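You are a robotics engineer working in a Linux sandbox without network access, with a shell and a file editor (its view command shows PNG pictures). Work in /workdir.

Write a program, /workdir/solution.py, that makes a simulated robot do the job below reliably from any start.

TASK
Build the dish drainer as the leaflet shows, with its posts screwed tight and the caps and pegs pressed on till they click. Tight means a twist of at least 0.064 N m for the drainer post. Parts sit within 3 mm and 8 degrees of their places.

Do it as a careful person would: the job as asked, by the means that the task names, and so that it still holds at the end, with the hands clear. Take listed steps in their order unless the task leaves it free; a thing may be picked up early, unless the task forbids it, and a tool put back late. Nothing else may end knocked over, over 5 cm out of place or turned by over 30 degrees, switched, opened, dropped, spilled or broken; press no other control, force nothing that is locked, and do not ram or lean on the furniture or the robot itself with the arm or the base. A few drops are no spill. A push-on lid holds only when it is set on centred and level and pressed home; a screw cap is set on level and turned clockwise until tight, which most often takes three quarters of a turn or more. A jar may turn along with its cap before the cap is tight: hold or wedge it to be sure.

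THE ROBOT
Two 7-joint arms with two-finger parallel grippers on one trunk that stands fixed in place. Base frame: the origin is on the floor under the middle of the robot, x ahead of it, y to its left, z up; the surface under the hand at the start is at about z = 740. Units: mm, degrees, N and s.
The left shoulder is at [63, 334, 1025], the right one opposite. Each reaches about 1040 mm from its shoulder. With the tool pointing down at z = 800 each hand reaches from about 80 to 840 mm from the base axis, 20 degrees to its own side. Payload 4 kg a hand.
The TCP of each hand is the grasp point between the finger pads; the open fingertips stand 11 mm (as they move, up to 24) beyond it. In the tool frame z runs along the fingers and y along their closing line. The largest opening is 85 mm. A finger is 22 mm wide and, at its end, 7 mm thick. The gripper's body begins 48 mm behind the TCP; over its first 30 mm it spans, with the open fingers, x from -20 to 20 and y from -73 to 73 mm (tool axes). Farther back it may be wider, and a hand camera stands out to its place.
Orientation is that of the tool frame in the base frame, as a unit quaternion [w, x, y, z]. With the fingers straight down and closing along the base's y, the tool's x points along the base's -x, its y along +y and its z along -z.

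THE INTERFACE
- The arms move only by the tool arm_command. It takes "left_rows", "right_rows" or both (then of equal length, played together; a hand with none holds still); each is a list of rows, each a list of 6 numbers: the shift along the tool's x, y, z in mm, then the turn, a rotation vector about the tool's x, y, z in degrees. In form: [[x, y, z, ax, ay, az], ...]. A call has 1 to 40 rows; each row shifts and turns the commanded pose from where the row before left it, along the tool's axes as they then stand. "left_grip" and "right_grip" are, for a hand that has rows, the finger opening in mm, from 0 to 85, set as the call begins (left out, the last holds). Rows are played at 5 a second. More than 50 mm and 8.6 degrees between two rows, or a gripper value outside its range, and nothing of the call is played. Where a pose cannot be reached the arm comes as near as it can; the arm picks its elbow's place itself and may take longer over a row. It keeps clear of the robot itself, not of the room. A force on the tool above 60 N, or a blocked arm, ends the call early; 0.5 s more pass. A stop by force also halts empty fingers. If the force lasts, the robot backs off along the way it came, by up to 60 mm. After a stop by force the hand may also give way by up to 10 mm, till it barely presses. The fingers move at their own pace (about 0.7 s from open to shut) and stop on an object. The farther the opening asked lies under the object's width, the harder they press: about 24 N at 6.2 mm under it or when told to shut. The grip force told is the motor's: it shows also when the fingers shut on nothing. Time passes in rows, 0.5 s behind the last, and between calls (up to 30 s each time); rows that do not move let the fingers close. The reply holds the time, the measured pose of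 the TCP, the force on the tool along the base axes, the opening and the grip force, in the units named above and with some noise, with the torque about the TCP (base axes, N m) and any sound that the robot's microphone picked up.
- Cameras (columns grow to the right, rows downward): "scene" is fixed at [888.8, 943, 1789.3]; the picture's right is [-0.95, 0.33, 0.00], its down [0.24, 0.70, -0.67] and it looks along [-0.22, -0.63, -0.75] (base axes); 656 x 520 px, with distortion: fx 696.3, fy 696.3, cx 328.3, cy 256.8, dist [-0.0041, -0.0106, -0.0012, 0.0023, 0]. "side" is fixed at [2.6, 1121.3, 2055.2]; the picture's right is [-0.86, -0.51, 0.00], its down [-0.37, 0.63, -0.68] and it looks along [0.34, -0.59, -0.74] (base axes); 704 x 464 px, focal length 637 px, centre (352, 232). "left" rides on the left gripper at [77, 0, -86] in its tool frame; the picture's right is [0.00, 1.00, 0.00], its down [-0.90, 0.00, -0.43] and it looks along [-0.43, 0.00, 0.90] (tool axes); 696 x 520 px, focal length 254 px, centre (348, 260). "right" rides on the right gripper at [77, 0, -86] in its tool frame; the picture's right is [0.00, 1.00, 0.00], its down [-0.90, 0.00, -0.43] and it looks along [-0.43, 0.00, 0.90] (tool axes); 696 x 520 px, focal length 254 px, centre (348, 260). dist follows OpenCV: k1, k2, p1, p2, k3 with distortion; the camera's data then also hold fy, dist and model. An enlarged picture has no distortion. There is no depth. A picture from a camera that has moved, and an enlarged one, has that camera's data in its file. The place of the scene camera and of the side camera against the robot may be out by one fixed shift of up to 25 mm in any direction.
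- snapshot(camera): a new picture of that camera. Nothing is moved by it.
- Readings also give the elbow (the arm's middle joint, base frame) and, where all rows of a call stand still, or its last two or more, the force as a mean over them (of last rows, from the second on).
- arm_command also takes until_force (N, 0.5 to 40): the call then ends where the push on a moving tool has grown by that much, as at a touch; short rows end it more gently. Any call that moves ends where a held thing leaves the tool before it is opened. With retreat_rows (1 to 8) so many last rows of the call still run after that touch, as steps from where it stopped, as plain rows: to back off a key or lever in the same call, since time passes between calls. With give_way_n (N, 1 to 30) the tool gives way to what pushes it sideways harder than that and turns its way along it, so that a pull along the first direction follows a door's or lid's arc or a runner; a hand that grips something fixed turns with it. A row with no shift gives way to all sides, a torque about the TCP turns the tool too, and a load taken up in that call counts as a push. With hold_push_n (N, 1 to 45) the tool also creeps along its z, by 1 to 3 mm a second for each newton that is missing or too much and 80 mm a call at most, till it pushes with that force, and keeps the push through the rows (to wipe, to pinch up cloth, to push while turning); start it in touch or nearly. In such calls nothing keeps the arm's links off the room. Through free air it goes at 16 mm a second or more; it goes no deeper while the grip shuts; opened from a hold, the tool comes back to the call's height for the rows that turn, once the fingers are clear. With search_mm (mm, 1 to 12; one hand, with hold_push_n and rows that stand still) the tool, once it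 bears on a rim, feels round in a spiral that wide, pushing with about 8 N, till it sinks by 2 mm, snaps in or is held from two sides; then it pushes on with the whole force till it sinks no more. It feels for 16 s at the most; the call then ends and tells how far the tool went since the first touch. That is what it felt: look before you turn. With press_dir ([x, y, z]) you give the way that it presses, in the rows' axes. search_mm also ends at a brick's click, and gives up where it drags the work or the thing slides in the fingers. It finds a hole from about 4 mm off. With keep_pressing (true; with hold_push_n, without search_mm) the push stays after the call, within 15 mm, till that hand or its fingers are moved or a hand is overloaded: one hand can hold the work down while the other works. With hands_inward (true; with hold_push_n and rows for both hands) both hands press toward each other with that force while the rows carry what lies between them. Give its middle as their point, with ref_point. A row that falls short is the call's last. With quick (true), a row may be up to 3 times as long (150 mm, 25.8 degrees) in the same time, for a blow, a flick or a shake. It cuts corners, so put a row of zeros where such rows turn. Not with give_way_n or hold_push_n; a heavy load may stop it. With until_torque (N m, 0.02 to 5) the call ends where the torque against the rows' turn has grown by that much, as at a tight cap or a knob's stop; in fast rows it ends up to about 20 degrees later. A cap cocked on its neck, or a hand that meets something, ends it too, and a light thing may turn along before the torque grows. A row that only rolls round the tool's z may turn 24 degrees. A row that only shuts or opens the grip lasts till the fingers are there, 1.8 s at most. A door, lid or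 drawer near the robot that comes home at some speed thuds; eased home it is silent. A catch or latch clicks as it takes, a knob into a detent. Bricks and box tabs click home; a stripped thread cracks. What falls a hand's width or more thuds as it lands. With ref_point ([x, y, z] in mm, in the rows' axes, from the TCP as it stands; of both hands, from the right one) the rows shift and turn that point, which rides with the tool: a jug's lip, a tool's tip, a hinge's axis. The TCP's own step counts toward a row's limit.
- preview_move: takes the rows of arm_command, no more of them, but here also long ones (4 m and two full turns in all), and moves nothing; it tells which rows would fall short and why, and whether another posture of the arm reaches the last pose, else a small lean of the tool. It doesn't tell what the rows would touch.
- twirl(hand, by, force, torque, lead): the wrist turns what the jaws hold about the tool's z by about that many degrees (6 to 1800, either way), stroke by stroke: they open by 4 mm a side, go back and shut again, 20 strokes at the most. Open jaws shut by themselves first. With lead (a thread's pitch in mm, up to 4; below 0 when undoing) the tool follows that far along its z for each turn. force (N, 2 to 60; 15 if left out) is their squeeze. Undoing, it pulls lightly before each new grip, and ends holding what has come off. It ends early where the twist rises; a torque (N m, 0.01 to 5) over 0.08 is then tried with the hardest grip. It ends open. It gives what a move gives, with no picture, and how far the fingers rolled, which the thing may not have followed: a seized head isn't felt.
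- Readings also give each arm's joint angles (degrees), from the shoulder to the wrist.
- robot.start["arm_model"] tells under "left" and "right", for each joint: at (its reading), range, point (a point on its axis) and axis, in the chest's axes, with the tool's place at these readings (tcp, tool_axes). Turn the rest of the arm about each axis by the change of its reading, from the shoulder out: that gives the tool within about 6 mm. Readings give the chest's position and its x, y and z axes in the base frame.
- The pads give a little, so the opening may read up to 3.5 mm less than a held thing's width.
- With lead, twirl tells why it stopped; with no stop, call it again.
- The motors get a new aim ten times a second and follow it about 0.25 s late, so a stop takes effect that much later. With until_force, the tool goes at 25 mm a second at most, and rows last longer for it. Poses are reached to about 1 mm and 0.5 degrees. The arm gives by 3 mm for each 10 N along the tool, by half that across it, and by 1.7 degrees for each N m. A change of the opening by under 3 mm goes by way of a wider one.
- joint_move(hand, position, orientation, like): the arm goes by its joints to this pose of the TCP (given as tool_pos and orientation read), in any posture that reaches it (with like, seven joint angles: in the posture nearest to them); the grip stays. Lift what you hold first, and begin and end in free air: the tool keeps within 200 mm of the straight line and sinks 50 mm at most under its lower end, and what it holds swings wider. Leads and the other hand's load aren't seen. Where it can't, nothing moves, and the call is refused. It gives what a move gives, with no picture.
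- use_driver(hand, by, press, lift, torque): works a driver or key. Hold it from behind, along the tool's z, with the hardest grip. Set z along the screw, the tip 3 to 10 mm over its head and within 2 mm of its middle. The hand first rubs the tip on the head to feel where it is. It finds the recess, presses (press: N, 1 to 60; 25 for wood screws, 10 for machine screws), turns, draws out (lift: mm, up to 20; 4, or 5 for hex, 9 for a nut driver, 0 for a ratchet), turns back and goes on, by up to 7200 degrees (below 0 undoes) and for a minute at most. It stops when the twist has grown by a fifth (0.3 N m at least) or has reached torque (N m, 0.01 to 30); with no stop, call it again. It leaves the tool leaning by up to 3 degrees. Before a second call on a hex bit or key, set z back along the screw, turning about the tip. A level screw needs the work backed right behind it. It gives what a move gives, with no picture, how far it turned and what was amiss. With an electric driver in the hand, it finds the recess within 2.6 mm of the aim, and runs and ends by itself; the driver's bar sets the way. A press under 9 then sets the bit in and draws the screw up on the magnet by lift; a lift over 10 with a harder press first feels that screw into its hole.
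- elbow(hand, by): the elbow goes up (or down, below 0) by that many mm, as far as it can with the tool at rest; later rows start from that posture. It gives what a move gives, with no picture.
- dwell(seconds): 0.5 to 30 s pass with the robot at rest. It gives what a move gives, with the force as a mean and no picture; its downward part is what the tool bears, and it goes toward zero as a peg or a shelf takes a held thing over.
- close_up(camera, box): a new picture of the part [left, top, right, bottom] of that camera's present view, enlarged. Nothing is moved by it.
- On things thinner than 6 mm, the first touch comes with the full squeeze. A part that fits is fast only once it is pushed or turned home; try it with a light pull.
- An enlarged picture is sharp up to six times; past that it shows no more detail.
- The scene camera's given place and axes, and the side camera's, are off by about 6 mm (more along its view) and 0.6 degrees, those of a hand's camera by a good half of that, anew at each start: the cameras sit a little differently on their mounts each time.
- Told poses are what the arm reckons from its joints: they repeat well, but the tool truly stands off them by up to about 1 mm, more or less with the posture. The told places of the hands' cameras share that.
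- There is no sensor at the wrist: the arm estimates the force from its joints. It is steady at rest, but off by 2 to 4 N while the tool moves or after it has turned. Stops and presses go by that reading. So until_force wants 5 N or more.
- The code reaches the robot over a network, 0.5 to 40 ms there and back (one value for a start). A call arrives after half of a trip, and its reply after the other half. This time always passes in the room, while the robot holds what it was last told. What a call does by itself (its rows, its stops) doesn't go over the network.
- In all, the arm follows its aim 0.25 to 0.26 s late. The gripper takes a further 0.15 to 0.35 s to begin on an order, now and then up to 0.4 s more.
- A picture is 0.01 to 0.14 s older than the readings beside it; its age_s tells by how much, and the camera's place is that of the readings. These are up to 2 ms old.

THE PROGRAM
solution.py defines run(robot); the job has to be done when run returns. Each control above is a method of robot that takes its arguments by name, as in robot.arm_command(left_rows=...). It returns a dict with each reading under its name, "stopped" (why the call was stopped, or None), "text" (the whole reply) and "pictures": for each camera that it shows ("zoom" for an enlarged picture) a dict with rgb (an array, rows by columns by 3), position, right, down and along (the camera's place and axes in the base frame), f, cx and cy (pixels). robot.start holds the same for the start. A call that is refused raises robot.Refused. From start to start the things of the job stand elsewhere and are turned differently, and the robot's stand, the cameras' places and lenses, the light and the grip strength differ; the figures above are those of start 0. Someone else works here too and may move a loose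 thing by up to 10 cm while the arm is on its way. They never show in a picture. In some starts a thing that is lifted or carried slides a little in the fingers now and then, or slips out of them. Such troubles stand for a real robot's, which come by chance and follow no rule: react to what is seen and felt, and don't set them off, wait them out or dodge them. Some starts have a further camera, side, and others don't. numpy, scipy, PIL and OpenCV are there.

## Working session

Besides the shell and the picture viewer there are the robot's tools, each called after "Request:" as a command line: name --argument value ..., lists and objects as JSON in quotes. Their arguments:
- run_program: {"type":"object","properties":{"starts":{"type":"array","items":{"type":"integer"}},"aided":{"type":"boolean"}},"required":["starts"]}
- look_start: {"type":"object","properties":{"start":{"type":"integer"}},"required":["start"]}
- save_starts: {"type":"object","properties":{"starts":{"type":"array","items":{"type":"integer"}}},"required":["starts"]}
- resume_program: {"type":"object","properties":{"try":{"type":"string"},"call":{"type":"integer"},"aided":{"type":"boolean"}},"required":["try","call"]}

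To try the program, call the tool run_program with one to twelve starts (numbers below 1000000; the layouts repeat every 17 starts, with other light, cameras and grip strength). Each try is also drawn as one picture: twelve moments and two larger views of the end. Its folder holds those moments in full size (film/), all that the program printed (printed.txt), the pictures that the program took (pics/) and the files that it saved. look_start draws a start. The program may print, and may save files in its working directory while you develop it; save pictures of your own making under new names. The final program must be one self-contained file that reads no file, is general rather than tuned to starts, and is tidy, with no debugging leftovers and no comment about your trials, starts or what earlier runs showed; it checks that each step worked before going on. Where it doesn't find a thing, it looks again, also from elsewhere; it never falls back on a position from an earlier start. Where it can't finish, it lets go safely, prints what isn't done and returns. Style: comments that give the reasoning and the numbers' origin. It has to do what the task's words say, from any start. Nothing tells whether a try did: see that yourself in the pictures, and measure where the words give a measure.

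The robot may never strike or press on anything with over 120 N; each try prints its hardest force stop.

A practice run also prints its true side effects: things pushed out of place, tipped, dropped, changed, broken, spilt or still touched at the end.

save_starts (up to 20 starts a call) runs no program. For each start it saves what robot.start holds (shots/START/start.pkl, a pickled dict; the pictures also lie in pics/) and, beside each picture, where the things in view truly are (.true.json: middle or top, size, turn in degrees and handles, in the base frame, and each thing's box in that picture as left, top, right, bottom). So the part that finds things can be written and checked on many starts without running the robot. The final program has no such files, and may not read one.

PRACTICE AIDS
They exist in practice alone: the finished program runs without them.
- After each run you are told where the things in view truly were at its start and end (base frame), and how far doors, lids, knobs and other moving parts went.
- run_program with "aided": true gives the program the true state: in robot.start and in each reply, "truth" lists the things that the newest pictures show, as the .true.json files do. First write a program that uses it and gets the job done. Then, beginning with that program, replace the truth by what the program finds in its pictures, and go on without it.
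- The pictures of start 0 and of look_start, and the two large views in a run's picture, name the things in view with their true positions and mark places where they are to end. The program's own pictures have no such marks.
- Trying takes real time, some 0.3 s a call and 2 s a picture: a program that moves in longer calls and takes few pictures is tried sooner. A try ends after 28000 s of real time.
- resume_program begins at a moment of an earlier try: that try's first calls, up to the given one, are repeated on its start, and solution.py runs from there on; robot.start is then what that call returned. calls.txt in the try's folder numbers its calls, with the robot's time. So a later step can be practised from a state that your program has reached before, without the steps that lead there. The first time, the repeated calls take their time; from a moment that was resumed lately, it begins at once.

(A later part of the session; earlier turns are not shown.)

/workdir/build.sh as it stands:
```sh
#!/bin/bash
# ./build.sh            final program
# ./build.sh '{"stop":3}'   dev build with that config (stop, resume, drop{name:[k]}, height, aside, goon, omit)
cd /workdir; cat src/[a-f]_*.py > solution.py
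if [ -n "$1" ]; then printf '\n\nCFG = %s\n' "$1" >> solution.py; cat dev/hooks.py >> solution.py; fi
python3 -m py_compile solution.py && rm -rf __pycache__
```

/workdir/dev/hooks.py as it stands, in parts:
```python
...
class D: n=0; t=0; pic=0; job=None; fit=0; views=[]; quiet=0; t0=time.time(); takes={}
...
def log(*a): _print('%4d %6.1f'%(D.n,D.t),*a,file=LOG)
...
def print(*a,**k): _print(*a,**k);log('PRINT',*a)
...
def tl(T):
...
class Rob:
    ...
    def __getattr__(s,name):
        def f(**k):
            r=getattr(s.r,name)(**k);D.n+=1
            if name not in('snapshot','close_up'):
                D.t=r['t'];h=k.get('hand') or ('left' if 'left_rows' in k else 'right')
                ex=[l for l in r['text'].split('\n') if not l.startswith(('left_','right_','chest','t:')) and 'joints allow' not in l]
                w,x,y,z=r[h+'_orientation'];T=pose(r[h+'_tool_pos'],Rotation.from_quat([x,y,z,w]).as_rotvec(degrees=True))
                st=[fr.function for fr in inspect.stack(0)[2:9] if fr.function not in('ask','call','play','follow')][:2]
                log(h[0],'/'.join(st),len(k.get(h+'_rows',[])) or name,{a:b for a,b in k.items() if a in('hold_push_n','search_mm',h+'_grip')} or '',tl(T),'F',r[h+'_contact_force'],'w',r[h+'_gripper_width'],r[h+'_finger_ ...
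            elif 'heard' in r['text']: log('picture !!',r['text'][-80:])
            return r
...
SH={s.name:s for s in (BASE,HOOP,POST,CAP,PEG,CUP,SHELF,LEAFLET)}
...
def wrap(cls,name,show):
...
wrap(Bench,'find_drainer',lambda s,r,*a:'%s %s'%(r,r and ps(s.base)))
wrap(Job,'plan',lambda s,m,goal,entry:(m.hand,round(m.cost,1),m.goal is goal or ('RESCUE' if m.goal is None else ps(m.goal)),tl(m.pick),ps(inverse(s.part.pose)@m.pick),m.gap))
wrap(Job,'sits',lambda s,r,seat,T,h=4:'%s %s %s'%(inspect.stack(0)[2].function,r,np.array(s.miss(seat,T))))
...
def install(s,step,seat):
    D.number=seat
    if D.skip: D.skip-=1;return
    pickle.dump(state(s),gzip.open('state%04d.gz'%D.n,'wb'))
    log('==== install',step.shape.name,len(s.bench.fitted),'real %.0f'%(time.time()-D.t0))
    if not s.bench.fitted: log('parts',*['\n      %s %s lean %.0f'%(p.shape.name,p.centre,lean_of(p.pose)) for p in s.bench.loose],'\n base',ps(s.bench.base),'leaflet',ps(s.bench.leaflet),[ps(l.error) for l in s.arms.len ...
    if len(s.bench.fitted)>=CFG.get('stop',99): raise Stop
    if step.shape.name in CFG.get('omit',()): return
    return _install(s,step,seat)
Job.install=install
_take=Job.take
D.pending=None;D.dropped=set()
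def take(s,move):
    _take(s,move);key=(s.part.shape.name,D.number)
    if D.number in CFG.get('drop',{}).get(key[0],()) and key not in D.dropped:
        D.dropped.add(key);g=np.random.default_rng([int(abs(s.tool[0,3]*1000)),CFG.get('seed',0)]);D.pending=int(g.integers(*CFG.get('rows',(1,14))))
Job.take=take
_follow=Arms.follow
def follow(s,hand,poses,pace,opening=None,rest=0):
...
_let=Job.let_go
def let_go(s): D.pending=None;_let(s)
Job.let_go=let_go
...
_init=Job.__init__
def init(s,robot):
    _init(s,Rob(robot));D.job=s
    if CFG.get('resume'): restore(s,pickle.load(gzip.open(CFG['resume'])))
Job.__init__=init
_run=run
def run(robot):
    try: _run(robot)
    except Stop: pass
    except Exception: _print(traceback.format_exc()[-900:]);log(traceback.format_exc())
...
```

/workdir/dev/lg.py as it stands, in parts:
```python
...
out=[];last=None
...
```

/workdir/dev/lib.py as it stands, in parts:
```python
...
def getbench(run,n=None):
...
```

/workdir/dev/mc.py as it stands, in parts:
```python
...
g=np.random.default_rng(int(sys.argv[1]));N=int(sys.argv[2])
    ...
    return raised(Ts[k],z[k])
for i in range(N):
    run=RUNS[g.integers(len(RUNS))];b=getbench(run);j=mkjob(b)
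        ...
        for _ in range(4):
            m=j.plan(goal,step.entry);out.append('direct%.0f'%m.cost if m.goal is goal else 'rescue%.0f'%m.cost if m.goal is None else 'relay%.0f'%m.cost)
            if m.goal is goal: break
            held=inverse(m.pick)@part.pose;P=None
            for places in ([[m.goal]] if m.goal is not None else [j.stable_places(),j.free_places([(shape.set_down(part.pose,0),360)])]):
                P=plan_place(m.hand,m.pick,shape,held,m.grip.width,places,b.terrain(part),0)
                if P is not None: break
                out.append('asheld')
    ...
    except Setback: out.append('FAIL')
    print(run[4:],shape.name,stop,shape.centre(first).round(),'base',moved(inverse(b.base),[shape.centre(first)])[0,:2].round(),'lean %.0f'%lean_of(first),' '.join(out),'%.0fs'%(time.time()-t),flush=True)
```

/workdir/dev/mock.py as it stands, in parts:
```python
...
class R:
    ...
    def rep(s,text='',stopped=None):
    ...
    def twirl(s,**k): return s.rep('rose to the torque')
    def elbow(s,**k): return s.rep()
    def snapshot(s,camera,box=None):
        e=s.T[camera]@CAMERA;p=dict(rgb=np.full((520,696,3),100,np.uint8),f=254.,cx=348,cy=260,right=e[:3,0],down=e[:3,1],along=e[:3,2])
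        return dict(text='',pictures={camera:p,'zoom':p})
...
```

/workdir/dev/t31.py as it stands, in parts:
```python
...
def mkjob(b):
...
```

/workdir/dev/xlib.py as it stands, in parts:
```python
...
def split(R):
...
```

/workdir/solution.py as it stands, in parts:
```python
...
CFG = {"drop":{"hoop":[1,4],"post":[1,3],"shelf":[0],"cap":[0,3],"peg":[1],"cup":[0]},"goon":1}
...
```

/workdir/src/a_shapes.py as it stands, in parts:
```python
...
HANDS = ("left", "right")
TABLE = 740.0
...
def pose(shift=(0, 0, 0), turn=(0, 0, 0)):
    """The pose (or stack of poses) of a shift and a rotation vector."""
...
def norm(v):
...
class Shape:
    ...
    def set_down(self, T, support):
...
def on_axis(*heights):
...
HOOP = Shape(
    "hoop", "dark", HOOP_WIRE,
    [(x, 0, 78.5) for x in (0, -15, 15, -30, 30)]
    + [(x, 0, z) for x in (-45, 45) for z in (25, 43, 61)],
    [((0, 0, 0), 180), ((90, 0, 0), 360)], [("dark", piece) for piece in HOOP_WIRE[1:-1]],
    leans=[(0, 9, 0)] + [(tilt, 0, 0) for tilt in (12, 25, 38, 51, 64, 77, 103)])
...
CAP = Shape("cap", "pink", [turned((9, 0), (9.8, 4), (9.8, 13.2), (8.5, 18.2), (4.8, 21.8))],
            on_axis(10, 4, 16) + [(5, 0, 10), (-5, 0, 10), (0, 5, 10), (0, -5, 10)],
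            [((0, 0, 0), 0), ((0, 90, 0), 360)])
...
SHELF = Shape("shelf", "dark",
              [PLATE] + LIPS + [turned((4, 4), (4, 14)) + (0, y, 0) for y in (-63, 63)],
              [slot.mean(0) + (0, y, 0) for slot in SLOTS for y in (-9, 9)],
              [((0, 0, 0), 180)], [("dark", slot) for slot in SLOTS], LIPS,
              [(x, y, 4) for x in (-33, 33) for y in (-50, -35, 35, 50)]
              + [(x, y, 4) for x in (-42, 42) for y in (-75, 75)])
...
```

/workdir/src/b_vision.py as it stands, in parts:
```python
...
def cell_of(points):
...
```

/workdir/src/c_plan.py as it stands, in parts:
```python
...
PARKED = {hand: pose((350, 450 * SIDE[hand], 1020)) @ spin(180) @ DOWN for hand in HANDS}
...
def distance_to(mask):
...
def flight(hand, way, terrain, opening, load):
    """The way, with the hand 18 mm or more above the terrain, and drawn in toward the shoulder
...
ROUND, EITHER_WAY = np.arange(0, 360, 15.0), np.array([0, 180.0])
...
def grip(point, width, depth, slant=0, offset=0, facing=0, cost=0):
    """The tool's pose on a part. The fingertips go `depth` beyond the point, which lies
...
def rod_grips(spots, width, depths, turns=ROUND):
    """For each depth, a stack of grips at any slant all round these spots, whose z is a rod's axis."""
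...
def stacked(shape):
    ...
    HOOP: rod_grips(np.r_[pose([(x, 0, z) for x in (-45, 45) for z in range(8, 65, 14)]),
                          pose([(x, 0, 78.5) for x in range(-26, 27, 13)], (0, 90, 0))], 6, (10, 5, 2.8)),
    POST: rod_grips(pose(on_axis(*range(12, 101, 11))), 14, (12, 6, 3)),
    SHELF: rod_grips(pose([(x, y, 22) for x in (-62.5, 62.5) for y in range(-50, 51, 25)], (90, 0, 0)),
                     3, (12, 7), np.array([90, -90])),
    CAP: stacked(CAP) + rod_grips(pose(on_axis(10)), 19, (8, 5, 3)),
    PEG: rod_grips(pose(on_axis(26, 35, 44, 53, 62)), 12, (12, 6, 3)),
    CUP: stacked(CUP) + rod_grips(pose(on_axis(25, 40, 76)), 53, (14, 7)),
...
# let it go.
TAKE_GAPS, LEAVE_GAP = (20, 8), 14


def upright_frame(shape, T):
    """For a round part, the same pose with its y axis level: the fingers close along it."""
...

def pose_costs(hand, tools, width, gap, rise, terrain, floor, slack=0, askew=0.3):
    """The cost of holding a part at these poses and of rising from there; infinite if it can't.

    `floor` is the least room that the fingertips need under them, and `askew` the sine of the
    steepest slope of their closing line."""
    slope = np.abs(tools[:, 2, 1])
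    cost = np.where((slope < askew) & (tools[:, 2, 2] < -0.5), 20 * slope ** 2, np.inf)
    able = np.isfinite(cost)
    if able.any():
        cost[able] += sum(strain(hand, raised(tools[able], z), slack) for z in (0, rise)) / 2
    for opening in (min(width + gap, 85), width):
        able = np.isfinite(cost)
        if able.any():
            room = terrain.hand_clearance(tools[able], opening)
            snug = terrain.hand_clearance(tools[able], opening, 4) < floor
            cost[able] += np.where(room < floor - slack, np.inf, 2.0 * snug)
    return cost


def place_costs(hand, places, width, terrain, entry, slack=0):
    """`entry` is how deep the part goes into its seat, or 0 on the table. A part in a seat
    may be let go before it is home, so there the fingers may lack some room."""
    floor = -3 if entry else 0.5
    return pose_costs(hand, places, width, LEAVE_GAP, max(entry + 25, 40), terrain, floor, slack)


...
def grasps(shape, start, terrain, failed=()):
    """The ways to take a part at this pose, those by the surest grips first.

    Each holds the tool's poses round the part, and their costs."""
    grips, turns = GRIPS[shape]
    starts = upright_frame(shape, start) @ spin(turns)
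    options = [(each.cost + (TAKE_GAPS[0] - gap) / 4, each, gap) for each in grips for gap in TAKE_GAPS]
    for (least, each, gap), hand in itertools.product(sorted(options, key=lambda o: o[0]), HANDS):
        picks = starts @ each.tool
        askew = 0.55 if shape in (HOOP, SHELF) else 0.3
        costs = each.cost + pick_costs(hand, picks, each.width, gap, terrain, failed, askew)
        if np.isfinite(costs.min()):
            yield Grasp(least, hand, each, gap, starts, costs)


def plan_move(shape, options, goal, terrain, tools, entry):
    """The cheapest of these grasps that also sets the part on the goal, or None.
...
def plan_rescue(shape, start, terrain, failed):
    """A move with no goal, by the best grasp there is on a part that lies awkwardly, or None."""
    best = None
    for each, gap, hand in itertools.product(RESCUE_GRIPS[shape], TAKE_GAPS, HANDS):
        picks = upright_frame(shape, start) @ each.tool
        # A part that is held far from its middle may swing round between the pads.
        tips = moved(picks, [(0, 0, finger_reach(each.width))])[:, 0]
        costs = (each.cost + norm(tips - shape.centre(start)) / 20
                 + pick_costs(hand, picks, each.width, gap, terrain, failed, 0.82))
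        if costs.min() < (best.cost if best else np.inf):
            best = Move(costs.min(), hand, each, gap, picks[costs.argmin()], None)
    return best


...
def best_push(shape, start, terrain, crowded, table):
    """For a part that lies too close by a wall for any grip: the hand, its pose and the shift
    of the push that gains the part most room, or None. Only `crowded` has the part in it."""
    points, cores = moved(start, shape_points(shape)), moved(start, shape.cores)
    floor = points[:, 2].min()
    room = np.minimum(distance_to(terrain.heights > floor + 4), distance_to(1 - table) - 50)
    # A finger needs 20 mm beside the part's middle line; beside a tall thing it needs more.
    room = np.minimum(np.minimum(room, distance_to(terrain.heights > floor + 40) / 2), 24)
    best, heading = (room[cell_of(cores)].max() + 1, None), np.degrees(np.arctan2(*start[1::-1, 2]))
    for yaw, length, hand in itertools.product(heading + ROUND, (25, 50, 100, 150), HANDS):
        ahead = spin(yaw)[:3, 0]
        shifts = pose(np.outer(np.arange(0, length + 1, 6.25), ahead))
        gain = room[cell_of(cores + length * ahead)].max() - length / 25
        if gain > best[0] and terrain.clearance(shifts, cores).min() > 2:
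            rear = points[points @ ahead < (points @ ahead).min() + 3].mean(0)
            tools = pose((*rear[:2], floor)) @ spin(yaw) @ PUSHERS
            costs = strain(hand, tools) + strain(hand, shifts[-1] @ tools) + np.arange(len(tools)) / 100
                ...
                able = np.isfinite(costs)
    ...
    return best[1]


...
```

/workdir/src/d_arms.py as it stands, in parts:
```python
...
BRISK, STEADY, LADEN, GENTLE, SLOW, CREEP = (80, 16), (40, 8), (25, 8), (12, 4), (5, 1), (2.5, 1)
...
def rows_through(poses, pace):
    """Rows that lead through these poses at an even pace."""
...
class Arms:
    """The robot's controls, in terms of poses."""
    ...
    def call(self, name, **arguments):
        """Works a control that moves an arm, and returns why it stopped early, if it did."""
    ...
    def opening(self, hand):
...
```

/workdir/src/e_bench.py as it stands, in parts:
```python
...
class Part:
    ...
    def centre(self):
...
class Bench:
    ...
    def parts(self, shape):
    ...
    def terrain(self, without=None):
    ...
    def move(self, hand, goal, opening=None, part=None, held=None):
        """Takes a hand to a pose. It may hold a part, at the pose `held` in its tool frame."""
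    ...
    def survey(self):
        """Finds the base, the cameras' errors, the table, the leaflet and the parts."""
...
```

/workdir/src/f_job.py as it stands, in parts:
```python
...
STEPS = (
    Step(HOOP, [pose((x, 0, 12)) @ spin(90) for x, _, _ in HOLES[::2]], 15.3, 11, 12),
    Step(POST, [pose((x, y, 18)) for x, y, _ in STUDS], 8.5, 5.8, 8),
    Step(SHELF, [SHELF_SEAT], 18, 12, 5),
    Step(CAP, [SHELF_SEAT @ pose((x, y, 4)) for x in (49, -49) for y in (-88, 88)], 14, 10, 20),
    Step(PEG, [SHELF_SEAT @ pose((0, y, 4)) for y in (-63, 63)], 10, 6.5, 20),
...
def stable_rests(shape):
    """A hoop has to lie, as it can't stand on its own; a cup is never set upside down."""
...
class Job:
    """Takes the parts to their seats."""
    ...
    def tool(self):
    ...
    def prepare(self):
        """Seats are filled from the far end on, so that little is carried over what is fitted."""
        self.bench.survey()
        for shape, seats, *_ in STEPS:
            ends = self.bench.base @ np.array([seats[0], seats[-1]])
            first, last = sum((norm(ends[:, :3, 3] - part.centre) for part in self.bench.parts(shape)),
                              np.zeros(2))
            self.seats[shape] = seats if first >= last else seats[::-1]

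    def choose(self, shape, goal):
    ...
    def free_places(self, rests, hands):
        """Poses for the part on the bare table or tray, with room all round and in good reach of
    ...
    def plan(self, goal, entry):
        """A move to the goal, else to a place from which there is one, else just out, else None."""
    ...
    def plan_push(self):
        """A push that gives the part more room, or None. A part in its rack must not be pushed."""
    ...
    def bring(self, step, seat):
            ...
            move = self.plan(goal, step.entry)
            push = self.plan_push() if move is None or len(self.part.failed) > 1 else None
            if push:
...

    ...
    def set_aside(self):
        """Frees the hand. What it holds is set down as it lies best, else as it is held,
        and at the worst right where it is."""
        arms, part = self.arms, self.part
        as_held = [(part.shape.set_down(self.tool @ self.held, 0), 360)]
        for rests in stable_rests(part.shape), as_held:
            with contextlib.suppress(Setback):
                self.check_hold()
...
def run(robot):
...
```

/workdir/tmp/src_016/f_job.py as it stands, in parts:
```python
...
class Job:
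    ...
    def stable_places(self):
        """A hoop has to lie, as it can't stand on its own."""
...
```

```bash
cd /workdir && python3 - <<'EOF'
def sub(path, old, new):
    s=open(path).read()
    assert s.count(old)==1,(path,old,s.count(old))
    open(path,'w').write(s.replace(old,new))
H='dev/hooks.py'
sub(H,"wrap(Job,'plan',lambda s,m,goal,entry:(m.hand,","wrap(Job,'plan_push',lambda s,m:m and (m[0],tl(m[1]),m[2][:3,3]))\nwrap(Job,'plan',lambda s,m,goal,entry:m and (m.hand,")
sub(H,"'j7 %.0f ey %.0f'%(r[h+'_joint angles'][6],r[h+'_elbow'][1])","'j7 %.0f ey %.0f j1 %.0f'%(r[h+'_joint angles'][6],r[h+'_elbow'][1],r[h+'_joint angles'][0])")
sub(H,"D.pending=None;D.dropped=set()","D.pending=D.frac=None;D.dropped=[]")
sub(H,"""    if D.number in CFG.get('drop',{}).get(key[0],()) and key not in D.dropped:
        D.dropped.add(key);g=np.random.default_rng([int(abs(s.tool[0,3]*1000)),CFG.get('seed',0)]);D.pending=int(g.integers(*CFG.get('rows',(1,14))))
Job.take=take
""","""    if list(CFG.get('drop',{}).get(key[0],())).count(D.number)>D.dropped.count(key):
        D.dropped.append(key);g=np.random.default_rng([int(abs(s.tool[0,3]*1000)),CFG.get('seed',0)]);D.frac=g.uniform(*CFG.get('frac',(0.05,1)))
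Job.take=take
_travel=Arms.travel
def travel(s,hand,way,terrain,opening=None,load=None):
    if load is not None and D.frac is not None:
        D.pending=int(D.frac*(len(rows_through(flight(hand,way,terrain,round(s.opening(hand)),load),LADEN))+1));D.frac=None
    return _travel(s,hand,way,terrain,opening,load)
Arms.travel=travel
""")
sub(H,"def let_go(s): D.pending=None;_let(s)","def let_go(s): D.pending=D.frac=None;_let(s)")
sub(H,"""    _init(s,Rob(robot));D.job=s
""","""    _init(s,Rob(robot));D.job=s
    for k,v in enumerate(CFG.get('variants',())):
        try: os.close(os.open('/workdir/tmp/claim_%s_%d'%(CFG['tag'],k),os.O_CREAT|os.O_EXCL))
        except OSError: continue
        CFG.update(v);break
    log('CFG',{k:v for k,v in CFG.items() if k!='variants'})
""")
sub(H,"""    if step.shape.name in CFG.get('omit',()): return
""","""    if step.shape.name in CFG.get('omit',()): return
    if CFG.get('flip')==len(s.bench.fitted):
        CFG['flip']=None
        for h in HANDS:
            s.bench.move(h,PARKED[h]);n=s.arms.now;J=n[h+'_joint angles'];log('flip from',J)
            s.arms.call('joint_move',hand=h,position=n[h+'_tool_pos'],orientation=n[h+'_orientation'],like=[150,-5,-170,J[3],0,J[5],J[6]]);log('flipped',s.arms.now[h+'_joint angles'])
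""")
sub('dev/lg.py',"r' j7 \\S+ ey \\S+'","r' j7 \\S+ ey \\S+( j1 \\S+)?'")
sub('dev/mock.py',"    def elbow(s,**k): return s.rep()\n","    def elbow(s,**k): return s.rep()\n    def joint_move(s,**k): return s.rep()\n")
sub('dev/mc.py',"""            m=j.plan(goal,step.entry);out.append(""","""            m=j.plan(goal,step.entry)
            if m is None:
                p=j.plan_push()
                if p is None: out.append('FAIL');break
                out.append('push%s'%p[2][:2,3].round());part.pose=p[2]@part.pose;continue
            out.append(""")
sub('dev/mc.py',"[j.stable_places(),j.free_places([(shape.set_down(part.pose,0),360)])]","[j.free_places(stable_rests(shape),(m.hand,)),j.free_places([(shape.set_down(part.pose,0),360)],(m.hand,))]")
sub('dev/mc.py',"held,m.grip.width,places,b.terrain(part),0)\n","held,m.grip.width,places,b.terrain(part),0) if places else None\n")
EOF
./build.sh '{"drop":{"hoop":[1],"post":[0],"cap":[1]}}' && (time python3 dev/mock.py ok /workdir/runs/015_start21/state0101.gz) 2>&1 | tail -12 &
cd /workdir; (time python3 dev/mc.py 1 30 hoop post cap peg cup shelf) 2>&1 | tail -40; wait
```

```text
Setback: injected drop.
Setback: injected drop.
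Setback: injected drop.
The dish drainer is built.
end t 858 real 21 calls 845

real	0m21.216s
user	0m20.241s
sys	0m0.638s
start33 peg 1 [ 603. -221.  748.] base [200.  69.] lean 94 FAIL 1s
start31 post 3 [591. 103. 757.] base [-225.   85.] lean 94 relay11 direct25 2s
start23 peg 1 [ 474. -137.  894.] base [154.  40.] lean 45 direct13 1s
start24 cap 1 [298. 459. 758.] base [  89. -358.] lean 92 direct18 1s
start33 cap 0 [ 386. -157.  750.] base [ 137. -148.] lean 92 relay30 direct30 4s
start31 cup 0 [ 488. -158.  912.] base [ 39. -10.] lean 105 relay12 direct19 1s
start20 cap 3 [487. 140. 758.] base [-195.   64.] lean 92 relay11 direct23 12s
start31 cap 1 [ 566. -123.  761.] base [ 2. 67.] lean 91 FAIL 3s
start17 cap 3 [653. 286. 773.] base [ -6. 290.] lean 91 direct29 1s
start33 cup 0 [ 621. -241.  773.] base [221.  87.] lean 76 direct12 0s
start24 post 1 [332.  62. 759.] base [71. 41.] lean 90 relay8 direct25 3s
start17 peg 0 [ 470. -433.  748.] base [ -49. -451.] lean 93 direct22 0s
start31 post 1 [ 603. -158.  767.] base [ 35. 105.] lean 87 direct31 0s
start20 hoop 2 [397.  67. 809.] base [-122.  -26.] lean 88 rescue7 asheld direct25 1s
start33 shelf 0 [ 525. -159.  898.] base [139.  -9.] lean 5 direct2 0s
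start21 cup 0 [ 483. -365.  776.] base [ -13. -316.] lean 84 direct22 0s
start33 hoop 0 [529. 204. 803.] base [-224.   -6.] lean 64 direct27 0s
start24 peg 0 [ 291. -119.  748.] base [120. 220.] lean 93 relay10 direct22 2s
start23 cap 0 [288.  61. 750.] base [ -39. -152.] lean 90 direct25 1s
start23 hoop 4 [428. 263. 751.] base [-244.  -17.] lean 90 FAIL 1s
start17 post 0 [729. 225. 755.] base [ 80. 244.] lean 90 direct22 1s
start20 cup 0 [ 477. -391.  776.] base [336.  50.] lean 83 relay14 direct16 0s
start17 post 2 [596. -94. 765.] base [ 11. -94.] lean 98 rescue8 asheld relay8 direct24 3s
start20 hoop 0 [385. 121. 759.] base [-176.  -38.] lean 79 relay16 direct27 1s
start20 hoop 4 [428.  36. 835.] base [-91.   5.] lean 90 direct26 0s
start24 shelf 0 [344.  -1. 875.] base [ 62. 105.] lean 49 direct13 0s
start33 post 1 [639.  37. 768.] base [-57. 104.] lean 89 direct24 1s
start17 cup 0 [ 413. -184.  768.] base [-152. -217.] lean 84 direct17 0s
start33 peg 1 [ 707. -278.  748.] base [257. 173.] lean 94 relay19 direct28 2s
start31 post 0 [446. -35. 808.] base [-84. -56.] lean 134 rescue5 asheld direct23 2s

real	0m47.291s
user	0m46.229s
sys	0m0.860s
```

```bash
cd /workdir && cat dev/t40.py | head -40; python3 - <<'EOF'
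s=open('/workdir/dev/mc.py').read()
s=s.replace("    print(run[4:],","""    if out[-1] in('FAIL','NOPLACE','LOOP'):
        part.pose=first;H=b.terrain().heights;i,jj=cell_of(part.centre);r=110
        im=cv2.applyColorMap(np.uint8(np.clip(np.sqrt(np.maximum(H-TABLE,0))*20,0,255)),cv2.COLORMAP_VIRIDIS);im=cv2.copyMakeBorder(im,r,r,r,r,cv2.BORDER_CONSTANT)[i:i+2*r,jj:jj+2*r][::-1,::-1]
        im=cv2.resize(im,None,fx=2,fy=2,interpolation=cv2.INTER_NEAREST);cv2.circle(im,(2*r,2*r),3,(0,0,255),-1);cv2.putText(im,'%s %s %s'%(run[4:],shape.name,part.centre.round()),(5,20),0,.55,(255,255,255));FAILS.append(im)
        pickle.dump((run,stop,shape.name,first,[(p.shape.name,p.pose) for p in b.loose if p is not part],[(a.name,T) for a,T in b.fitted],goal),open('/workdir/tmp/fail%d.pkl'%len(FAILS),'wb'))
    print(run[4:],""")
s=s.replace("for i in range(N):","FAILS=[]\nfor i in range(N):")
s+="if FAILS:\n    FAILS+=[FAILS[0]*0]*(-len(FAILS)%3);cv2.imwrite('/workdir/tmp/a.png',np.vstack([np.hstack(FAILS[k:k+3]) for k in range(0,len(FAILS),3)]))\n"
open('/workdir/dev/mc.py','w').write(s)
EOF
python3 dev/mc.py 1 20 hoop post cap peg cup shelf | grep FAIL
```

```text
exec(open('/workdir/dev/lib.py').read())
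RUNS=[r.split('/')[-2] for r in sorted(glob.glob('/workdir/runs/01[456]*/')) if glob.glob(r+'state*')]
ims=[]
for run in RUNS:
    b=getbench(run);h=b.terrain().heights
    im=cv2.applyColorMap(np.clip((h-TABLE)**.5*18,0,255).astype(np.uint8),cv2.COLORMAP_TURBO)[...,::-1].copy();im[b.table==0]//=3
    im=im[::-1,::-1][100:,60:-60].copy();cv2.putText(im,run,(5,20),0,.7,(255,255,255),2);ims.append(im)
ims=ims[:12]
while len(ims)%3: ims.append(ims[0]*0)
cv2.imwrite('/workdir/tmp/a.png',cv2.resize(np.vstack([np.hstack(ims[i:i+3]) for i in range(0,len(ims),3)]),None,fx=.8,fy=.8,interpolation=cv2.INTER_AREA)[...,::-1])
start33 peg 1 [ 603. -221.  748.] base [200.  69.] lean 94 FAIL 1s
start31 cap 1 [ 566. -123.  761.] base [ 2. 67.] lean 91 FAIL 3s
start23 hoop 4 [428. 263. 751.] base [-244.  -17.] lean 90 FAIL 1s
```

View /workdir/tmp/a.png

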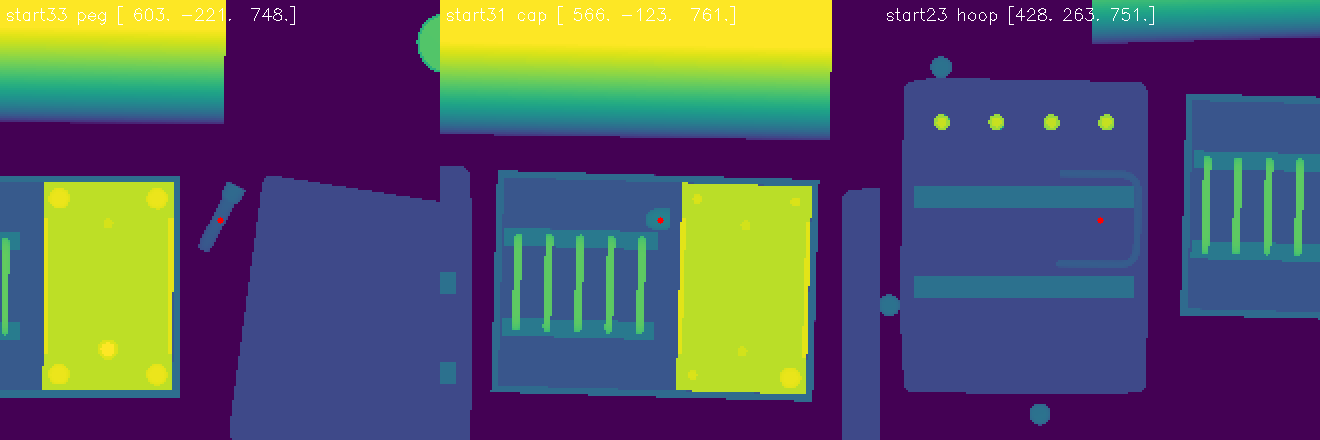

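```bash
cd /workdir && python3 - <<'EOF'
def sub(path, old, new):
    s=open(path).read()
    assert s.count(old)==1,(path,old,s.count(old))
    open(path,'w').write(s.replace(old,new))
C='src/c_plan.py'
sub(C,"6, (10, 5, 2.8)),","6, (10, 5, 2.8, 1.5)),")
sub(C,"""    # A finger needs 20 mm beside the part's middle line; beside a tall thing it needs more.
    room = np.minimum(np.minimum(room, distance_to(terrain.heights > floor + 40) / 2), 24)
""","""    # A finger needs 24 mm beside the part's middle line, the hand's body 3.5 times as much.
    room = np.minimum(np.minimum(room, distance_to(terrain.heights > floor + 60) / 3.5), 24)
""")
EOF
(python3 dev/mc.py 1 20 hoop post cap peg cup shelf | grep -E 'FAIL|push|start23 hoop') & python3 dev/mc.py 2 70 hoop post cap peg > tmp/mc2.txt; wait; grep -E 'FAIL|push|LOOP|NOPL' tmp/mc2.txt; wc -l tmp/mc2.txt
```

```text
start33 peg 1 [ 603. -221.  748.] base [200.  69.] lean 94 push[ 22. -12.] rescue9 relay27 direct22 4s
start31 cap 1 [ 566. -123.  761.] base [ 2. 67.] lean 91 FAIL 3s
start23 hoop 4 [428. 263. 751.] base [-244.  -17.] lean 90 push[ 12. -22.] relay15 direct28 3s
start23 post 0 [306.   7. 747.] base [  16. -132.] lean 90 FAIL 1s
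start21 cap 1 [436.  95. 750.] base [ 85. 135.] lean 90 push[-149.  -20.] relay10 direct25 11s
start24 post 3 [404. 160. 773.] base [ -5. -54.] lean 84 rescue5 asheld asheld NOPLACE 1s
start20 peg 0 [ 302. -166.  754.] base [ 109. -123.] lean 106 push[-25. 148.] relay14 direct27 2s
start20 cap 3 [495. -16. 761.] base [-39.  71.] lean 90 FAIL 2s
start17 peg 1 [671. -72. 939.] base [ 80. -57.] lean 100 rescue5 asheld asheld NOPLACE 1s
start20 post 1 [516.  -7. 760.] base [-47.  92.] lean 88 FAIL 1s
70 tmp/mc2.txt
```

View /workdir/tmp/a.png

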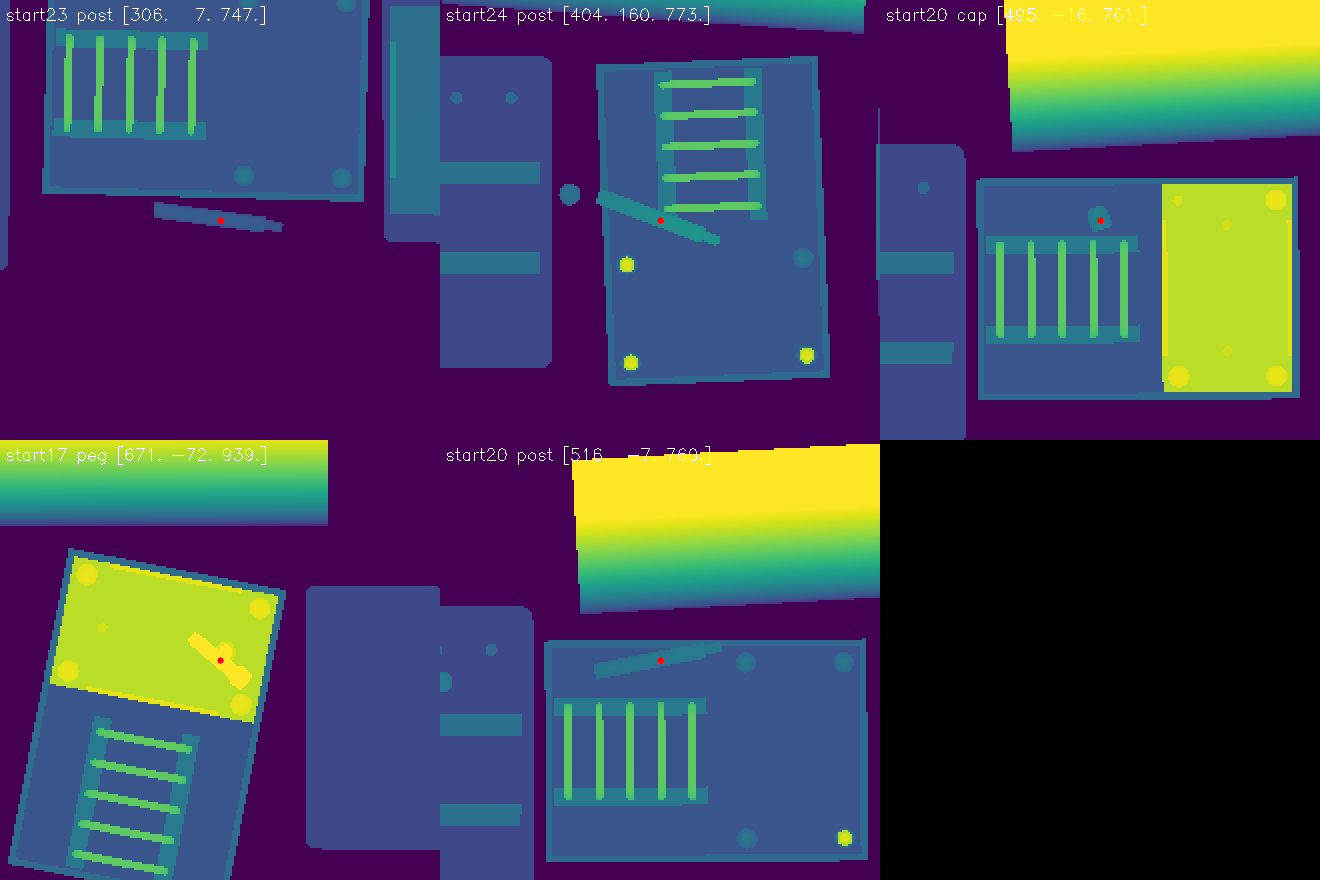

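```bash
cd /workdir && python3 - <<'EOF'
def sub(path, old, new):
    s=open(path).read()
    assert s.count(old)==1,(path,old,s.count(old))
    open(path,'w').write(s.replace(old,new))
C='src/c_plan.py';F='src/f_job.py'
sub(C,"14, (12, 6, 3)),","14, (12, 6, 3, 1.5)),")
sub(C,"12, (12, 6, 3)),","12, (12, 6, 3, 1.5)),")
sub(C,"""    CAP: stacked(CAP) + rod_grips(pose(on_axis(10)), 19, (8, 5, 3)),
""","""    CAP: (stacked(CAP) + rod_grips(pose(on_axis(10)), 19, (8, 5, 3, 1.5))
          + rod_grips(pose(on_axis(10.8), (0, 90, 0)), 21.5, (7, 4, 2))),
""")
sub(C,"""    # A finger needs 24 mm beside the part's middle line, the hand's body 3.5 times as much.
    room = np.minimum(np.minimum(room, distance_to(terrain.heights > floor + 60) / 3.5), 24)
    best, heading = (room[cell_of(cores)].max() + 1, None), np.degrees(np.arctan2(*start[1::-1, 2]))
    for yaw, length, hand in itertools.product(heading + ROUND, (25, 50, 100, 150), HANDS):
""","""    # A finger needs 30 mm beside the part's middle line, the hand's body three times as much.
    room = np.minimum(np.minimum(room, distance_to(terrain.heights > floor + 60) / 3), 30)
    best, heading = (-np.inf, None), np.degrees(np.arctan2(*start[1::-1, 2]))
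    for length, yaw, hand in itertools.product((25, 50, 100, 150), heading + ROUND, HANDS):
""")
sub(C,"""    floor = -3 if entry else 0.5
    return pose_costs(hand, places, width, LEAVE_GAP, max(entry + 25, 40), terrain, floor, slack)
""","""    floor, askew = (-3, LEVEL) if entry else (0.5, STEEP)
    return pose_costs(hand, places, width, LEAVE_GAP, max(entry + 25, 40), terrain, floor, slack, askew)
""")
sub(C,"terrain, floor, slack=0, askew=0.3):","terrain, floor, slack, askew):")
sub(C,"askew = 0.55 if shape in (HOOP, SHELF) else 0.3","askew = SLOPING if shape in (HOOP, SHELF) else LEVEL")
sub(C,"terrain, failed, 0.82))","terrain, failed, STEEP))")
sub(C,"""TAKE_GAPS, LEAVE_GAP = (20, 8), 14
""","""TAKE_GAPS, LEAVE_GAP = (20, 8), 14
# Limits for the slope of the fingers' closing line, as sines: 17, 33 and 55 degrees.
LEVEL, SLOPING, STEEP = 0.3, 0.55, 0.82
""")
sub(F,"len(self.part.failed) > 1","len(self.part.failed) > 2")
sub(F,"""        \"\"\"Frees the hand. What it holds is set down as it lies best, else as it is held,
        and at the worst right where it is.\"\"\"
        arms, part = self.arms, self.part
        as_held = [(part.shape.set_down(self.tool @ self.held, 0), 360)]
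        for rests in stable_rests(part.shape), as_held:
""","""        \"\"\"Frees the hand. What it holds is set down as it lies best. Where the fingertips stand
        out too far for that, it is let go just above the table, and at the worst right here.\"\"\"
        arms, shape = self.arms, self.part.shape
        turns = [rest for rest, _ in stable_rests(shape)] + [self.tool @ self.held]
        for rests in stable_rests(shape), [(shape.set_down(T, 14), 360) for T in turns]:
""")
sub('dev/mc.py',"j.free_places([(shape.set_down(part.pose,0),360)],(m.hand,))","j.free_places([(shape.set_down(T,14),360) for T in [r for r,_ in stable_rests(shape)]+[part.pose]],(m.hand,))")
EOF
python3 dev/mc.py 3 70 hoop post cap peg shelf cup > tmp/mc3.txt & python3 dev/mc.py 2 70 hoop post cap peg > tmp/mc2.txt; wait; grep -E 'FAIL|push|LOOP|NOPL' tmp/mc2.txt tmp/mc3.txt; wc -l tmp/mc2.txt
```

```text
tmp/mc2.txt:start23 cap 2 [355. 155. 761.] base [-134.  -87.] lean 92 FAIL 2s
tmp/mc2.txt:start31 peg 1 [ 369. -205.  748.] base [  89. -127.] lean 94 push[-18. -46.] push[-23. -10.] relay15 direct27 3s
tmp/mc2.txt:start17 hoop 4 [562.  90. 804.] base [-58.  80.] lean 93 rescue5 asheld rescue8 rescue8 rescue8 LOOP 27s
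tmp/mc3.txt:start31 peg 0 [ 356. -240.  748.] base [ 124. -139.] lean 94 push[-22. -11.] relay21 direct27 2s
tmp/mc3.txt:start17 shelf 0 [684. -56. 867.] base [ 89. -40.] lean 36 rescue16 asheld asheld NOPLACE 0s
tmp/mc3.txt:start17 shelf 0 [ 771. -195.  816.] base [ 201. -159.] lean 37 rescue7 asheld asheld NOPLACE 0s
tmp/mc3.txt:start17 shelf 0 [ 786. -157.  838.] base [ 209. -120.] lean 33 push[ 16. -19.] push[-4. 25.] push[-23.   9.] push[ 16. -19.] LOOP 1s
tmp/mc3.txt:start33 peg 0 [493. -62. 881.] base [ 42. -41.] lean 93 push[-7. 24.] push[-50.  -1.] rescue15 relay13 LOOP 5s
tmp/mc3.txt:start21 peg 1 [ 232. -350.  748.] base [-247. -224.] lean 93 relay23 asheld NOPLACE 1s
tmp/mc3.txt:start33 shelf 0 [ 521. -218.  859.] base [198. -13.] lean 35 rescue15 asheld asheld NOPLACE 0s
70 tmp/mc2.txt
```

```bash
cd /workdir && cat > dev/t44.py <<'EOF'
exec(open('/workdir/dev/t31.py').read().split("if __name__")[0])
# every stable place of a lying part -> is there a way on to each seat?
shape=SH[sys.argv[1]];step=[s for s in STEPS if s.shape is shape][0]
for run in sys.argv[2:]:
    b=getbench(run);j=mkjob(b)
    for s in STEPS:
        if s is step: break
        for seat in s.seats:
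            if b.parts(s.shape): b.loose.remove(b.parts(s.shape)[0])
            b.fitted.append((s.shape,seat))
    seats=b.S['seats'][shape.name] if 'seats' in b.S else step.seats
    fixed=list(b.fitted)
    for k in sorted({0,len(seats)-1}):
        b.fitted=fixed+[(shape,s) for s in seats[:k]];j.part=b.parts(shape)[0];goal=b.base@seats[k];terrain=b.terrain(j.part);out=[]
        P=j.free_places(stable_rests(shape)[-1:],HANDS);t=time.time()
        for i in range(0,min(len(P),32),8):
            out.append(str(P[i][:2,3].round())+''.join('.' if m is None else m.hand[0] for m in (plan_move(shape,grasps(shape,p,terrain),goal,terrain,PARKED,step.entry) for p in P[i:i+8])))
        print(run,k,goal[:2,3].round(),len(P),*out,'%.0fs'%(time.time()-t),flush=True)
EOF
python3 dev/t44.py hoop 014_start17 014_start20 014_start24 014_start33 > tmp/o1.txt & python3 dev/t44.py hoop 015_start21 015_start23 015_start31 016_start18; wait; cat tmp/o1.txt
```

```text
015_start21 0 [ 266. -103.] 96 [466.   7.]lrrllrll [ 684. -401.]r...r..r [684. 381.]....ll.l [ 738. -267.]r......r 9s
015_start21 4 [384. -64.] 96 [466.   7.]rrlllr.l [ 684. -401.]r......r [684. 381.]....ll.l [ 738. -267.]r......r 8s
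015_start23 0 [442. 157.] 96 [436. -13.]lrrllrll [ 660. -243.]r...lll. [706. 447.]....ll.l [ 662. -343.]r...rl.r 9s
015_start23 4 [439.  33.] 96 [436. -13.]rrrl..ll [ 660. -243.]rr....lr [706. 447.]....ll.. [ 662. -343.]r...rl.r 9s
015_start31 0 [503.  18.] 72 [ 494. -151.]rrrrrrl. [ 736. -357.]r....r.r [736. 301.]....ll.. [ 504. -635.]r.rrr.rr 9s
015_start31 4 [ 499. -106.] 72 [ 494. -151.]rrrr.r.. [ 736. -357.]r....r.r [736. 301.]........ [ 504. -635.]r.rrr.rr 9s
016_start18 0 [ 516. -117.] 56 [716. 459.]l...ll.l [ 512. -163.]rrrrrrl. [488. 487.]rlllll.. [ 536. -633.]r..rr.rr 9s
016_start18 4 [517.   7.] 56 [716. 459.]....ll.. [ 506. -169.].r...... [488. 487.]..llll.. [ 536. -633.]....r..r 9s
014_start17 0 [468.  26.] 48 [546. 625.].....l.. [664.  23.]r...lrrl [678. 643.].....l.. [ 718. -455.]r...rr.r 9s
014_start17 4 [590.   3.] 48 [546. 625.]........ [664.  23.]........ [678. 643.]........ [ 718. -455.]........ 8s
014_start20 0 [423.  83.] 88 [428. -89.]rrrllrll [ 684. -437.].......r [686. 251.]....ll.r [ 692. -537.].....r.r 9s
014_start20 4 [424. -41.] 88 [428. -89.]rr...r.l [ 684. -437.].......r [686. 251.]....l.rr [ 692. -537.]....rrrr 9s
014_start24 0 [540. 111.] 96 [328. 143.].rrl.... [ 696. -143.]r....rlr [450. 669.].....l.. [ 690. -243.]r...rrlr 9s
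014_start24 4 [416. 106.] 96 [328. 143.].r...... [ 696. -143.]r....rlr [450. 669.].....l.. [ 690. -243.]r...rrlr 9s
014_start33 0 [535. 118.] 80 [534. -53.]rrrlrrll [ 738. -287.]r......r [452. 569.]llllll.. [ 436. -547.]rrrrr..r 9s
014_start33 4 [535.  -6.] 80 [534. -53.]rrr..rl. [ 738. -287.]r......r [452. 569.]....l... [ 436. -547.]rrrrr..r 9s
```

```bash
cd /workdir && python3 - <<'EOF'
def sub(path, old, new):
    s=open(path).read()
    assert s.count(old)==1,(path,old,s.count(old))
    open(path,'w').write(s.replace(old,new))
F='src/f_job.py'
sub(F,"""        \"\"\"Seats are filled from the far end on, so that little is carried over what is fitted.\"\"\"
        self.bench.survey()
        for shape, seats, *_ in STEPS:
            ends = self.bench.base @ np.array([seats[0], seats[-1]])
            first, last = sum((norm(ends[:, :3, 3] - part.centre) for part in self.bench.parts(shape)),
                              np.zeros(2))
            self.seats[shape] = seats if first >= last else seats[::-1]
""","""        \"\"\"Seats are filled from the end that is farther from their parts and from the robot, so
        that little is carried over what is fitted, and a slanted hand has room.\"\"\"
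        self.bench.survey()
        for shape, seats, *_ in STEPS:
            ends = (self.bench.base @ np.array([seats[0], seats[-1]]))[:, :2, 3]
            sources = [part.centre[:2] for part in self.bench.parts(shape)] or [(0, 0)]
            first, last = cdist(ends, sources).mean(1) + norm(ends)
            self.seats[shape] = seats if first >= last else seats[::-1]
""")
sub('dev/t44.py',"    seats=b.S['seats'][shape.name] if 'seats' in b.S else step.seats\n","    j.seats={};b.survey=lambda:0;j.prepare();seats=j.seats[shape]\n")
EOF
python3 dev/t44.py hoop 014_start17 014_start20 014_start24 014_start33 > tmp/o1.txt & python3 dev/t44.py hoop 015_start21 015_start23 015_start31 016_start18; wait; cat tmp/o1.txt; ls runs/011*/state* | head -3; cat dev/t24.py | head -30
```

```text
015_start21 0 [384. -64.] 96 [466.   7.]lrlllrll [ 684. -401.]r......r [684. 381.]....ll.l [ 738. -267.]r......r 10s
015_start21 4 [ 266. -103.] 96 [468.  17.]........ [ 684. -401.]........ [684. 381.]........ [ 738. -267.]........ 10s
015_start23 0 [439.  33.] 96 [436. -13.]rrrlrrll [ 660. -243.]rr..lllr [706. 447.]....ll.l [ 662. -343.]r...rl.r 10s
015_start23 4 [442. 157.] 96 [446. -19.]......ll [ 660. -243.]........ [706. 447.]....ll.. [ 662. -343.]....l... 10s
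015_start31 0 [ 499. -106.] 72 [ 494. -151.]rrrrrrl. [ 736. -357.]r....r.r [736. 301.]....ll.. [ 504. -635.]r.rrr.rr 9s
015_start31 4 [503.  18.] 72 [ 486. -157.].r...... [ 736. -357.]........ [736. 301.].....l.. [ 504. -635.]...r.... 9s
016_start18 0 [ 516. -117.] 56 [716. 459.]l...ll.l [ 512. -163.]rrrrrrl. [488. 487.]rlllll.. [ 536. -633.]r..rr.rr 9s
016_start18 4 [517.   7.] 56 [716. 459.]....ll.. [ 506. -169.].r...... [488. 487.]..llll.. [ 536. -633.]....r..r 9s
014_start17 0 [590.   3.] 48 [546. 625.].....l.. [664.  23.]r...lrrl [678. 643.].....l.. [ 718. -455.]....rr.r 10s
014_start17 4 [468.  26.] 48 [546. 625.]........ [670.  11.]r....... [678. 643.]........ [ 718. -455.]r...rr.r 10s
014_start20 0 [424. -41.] 88 [428. -89.]rrrrrrll [ 684. -437.].......r [686. 251.]....l.rr [ 692. -537.]....rrrr 10s
014_start20 4 [423.  83.] 88 [434. -93.]........ [ 684. -437.]........ [686. 251.]........ [ 692. -537.]........ 10s
014_start24 0 [540. 111.] 96 [328. 143.].rrl.... [ 696. -143.]r....rlr [450. 669.].....l.. [ 690. -243.]r...rrlr 9s
014_start24 4 [416. 106.] 96 [328. 143.].r...... [ 696. -143.]r....rlr [450. 669.].....l.. [ 690. -243.]r...rrlr 9s
014_start33 0 [535.  -6.] 80 [534. -53.]rrrlrrll [ 738. -287.]r......r [452. 569.]llllll.. [ 436. -547.]rrrrr..r 9s
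014_start33 4 [535. 118.] 80 [524. -59.].......l [ 738. -287.]........ [452. 569.]..llll.. [ 436. -547.]........ 9s
exec(open('/workdir/dev/t14.py').read().split("for s in map")[0])
def bench_of(s):
    b=Bench(None);b.ground[:]=TABLE;xy=CORNER+CELL*np.moveaxis(np.indices(GRID),0,-1)
    b.table=((xy[...,0]>200)&(xy[...,0]<950)&(np.abs(xy[...,1])<650)).astype(np.uint8)
    for t in truth(s):
        c=np.array(t['centre'])
        if 'base' in t['name']: b.base=pose((*c[:2],740))@spin(t['yaw'])
        for sh in (HOOP,POST,CAP,SHELF,CUP):
            if sh.name in t['name']:
                R=spin(t['yaw']+(90 if sh is HOOP else 0))@pose(turn=(0,t['tilt'] if t['tilt']>45 else 0,0))
                T=pose(c)@R@pose(-sh.middle);T=sh.set_down(T,t['foot_top_z'][0]);b.loose.append(Part(sh,T))
    return b
if __name__=='__main__' and sys.argv[0].endswith('t24.py'):
  for s in map(int,sys.argv[1:]):
    b=bench_of(s);j=Job.__new__(Job);j.arms=A();j.bench=b;print('== start',s,b.base[:2,3],yaw_of(b.base).round())
    for step in STEPS:
        out=[]
        for seat in step.seats:
            goal=b.base@seat;ps=b.parts(step.shape)
            if not ps:
                if step.shape is PEG:
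                    b.loose.append(Part(PEG,pose((300,-520,740))));ps=b.parts(PEG)
                else: print('none',step.shape.name);continue
            part=min(ps,key=lambda e:(lean_of(e.pose)>10,norm(e.centre-goal[:3,3])));t=time.time()
            try:
                j.part=part;m=j.plan(goal,step.entry);o='%s %.1f %s'%(m.hand[0],m.cost,tl(m.pick))+(' LYING' if lean_of(part.pose)>45 else '')
                if m.goal is not goal: o+=' RELAY%s l%.0f'%(m.goal[:2,3].round(),lean_of(m.goal))
                else: o+=' >'+tl(plan_place(m.hand,m.pick,part.shape,inverse(m.pick)@part.pose,m.grip.width,[goal],b.terrain(part),step.entry))
            except Setback as e: o='FAIL %s l%.0f'%(part.centre.round(),lean_of(part.pose))
            if step.shape is POST:ls: cannot access 'runs/011*/state*': No such file or directory
```

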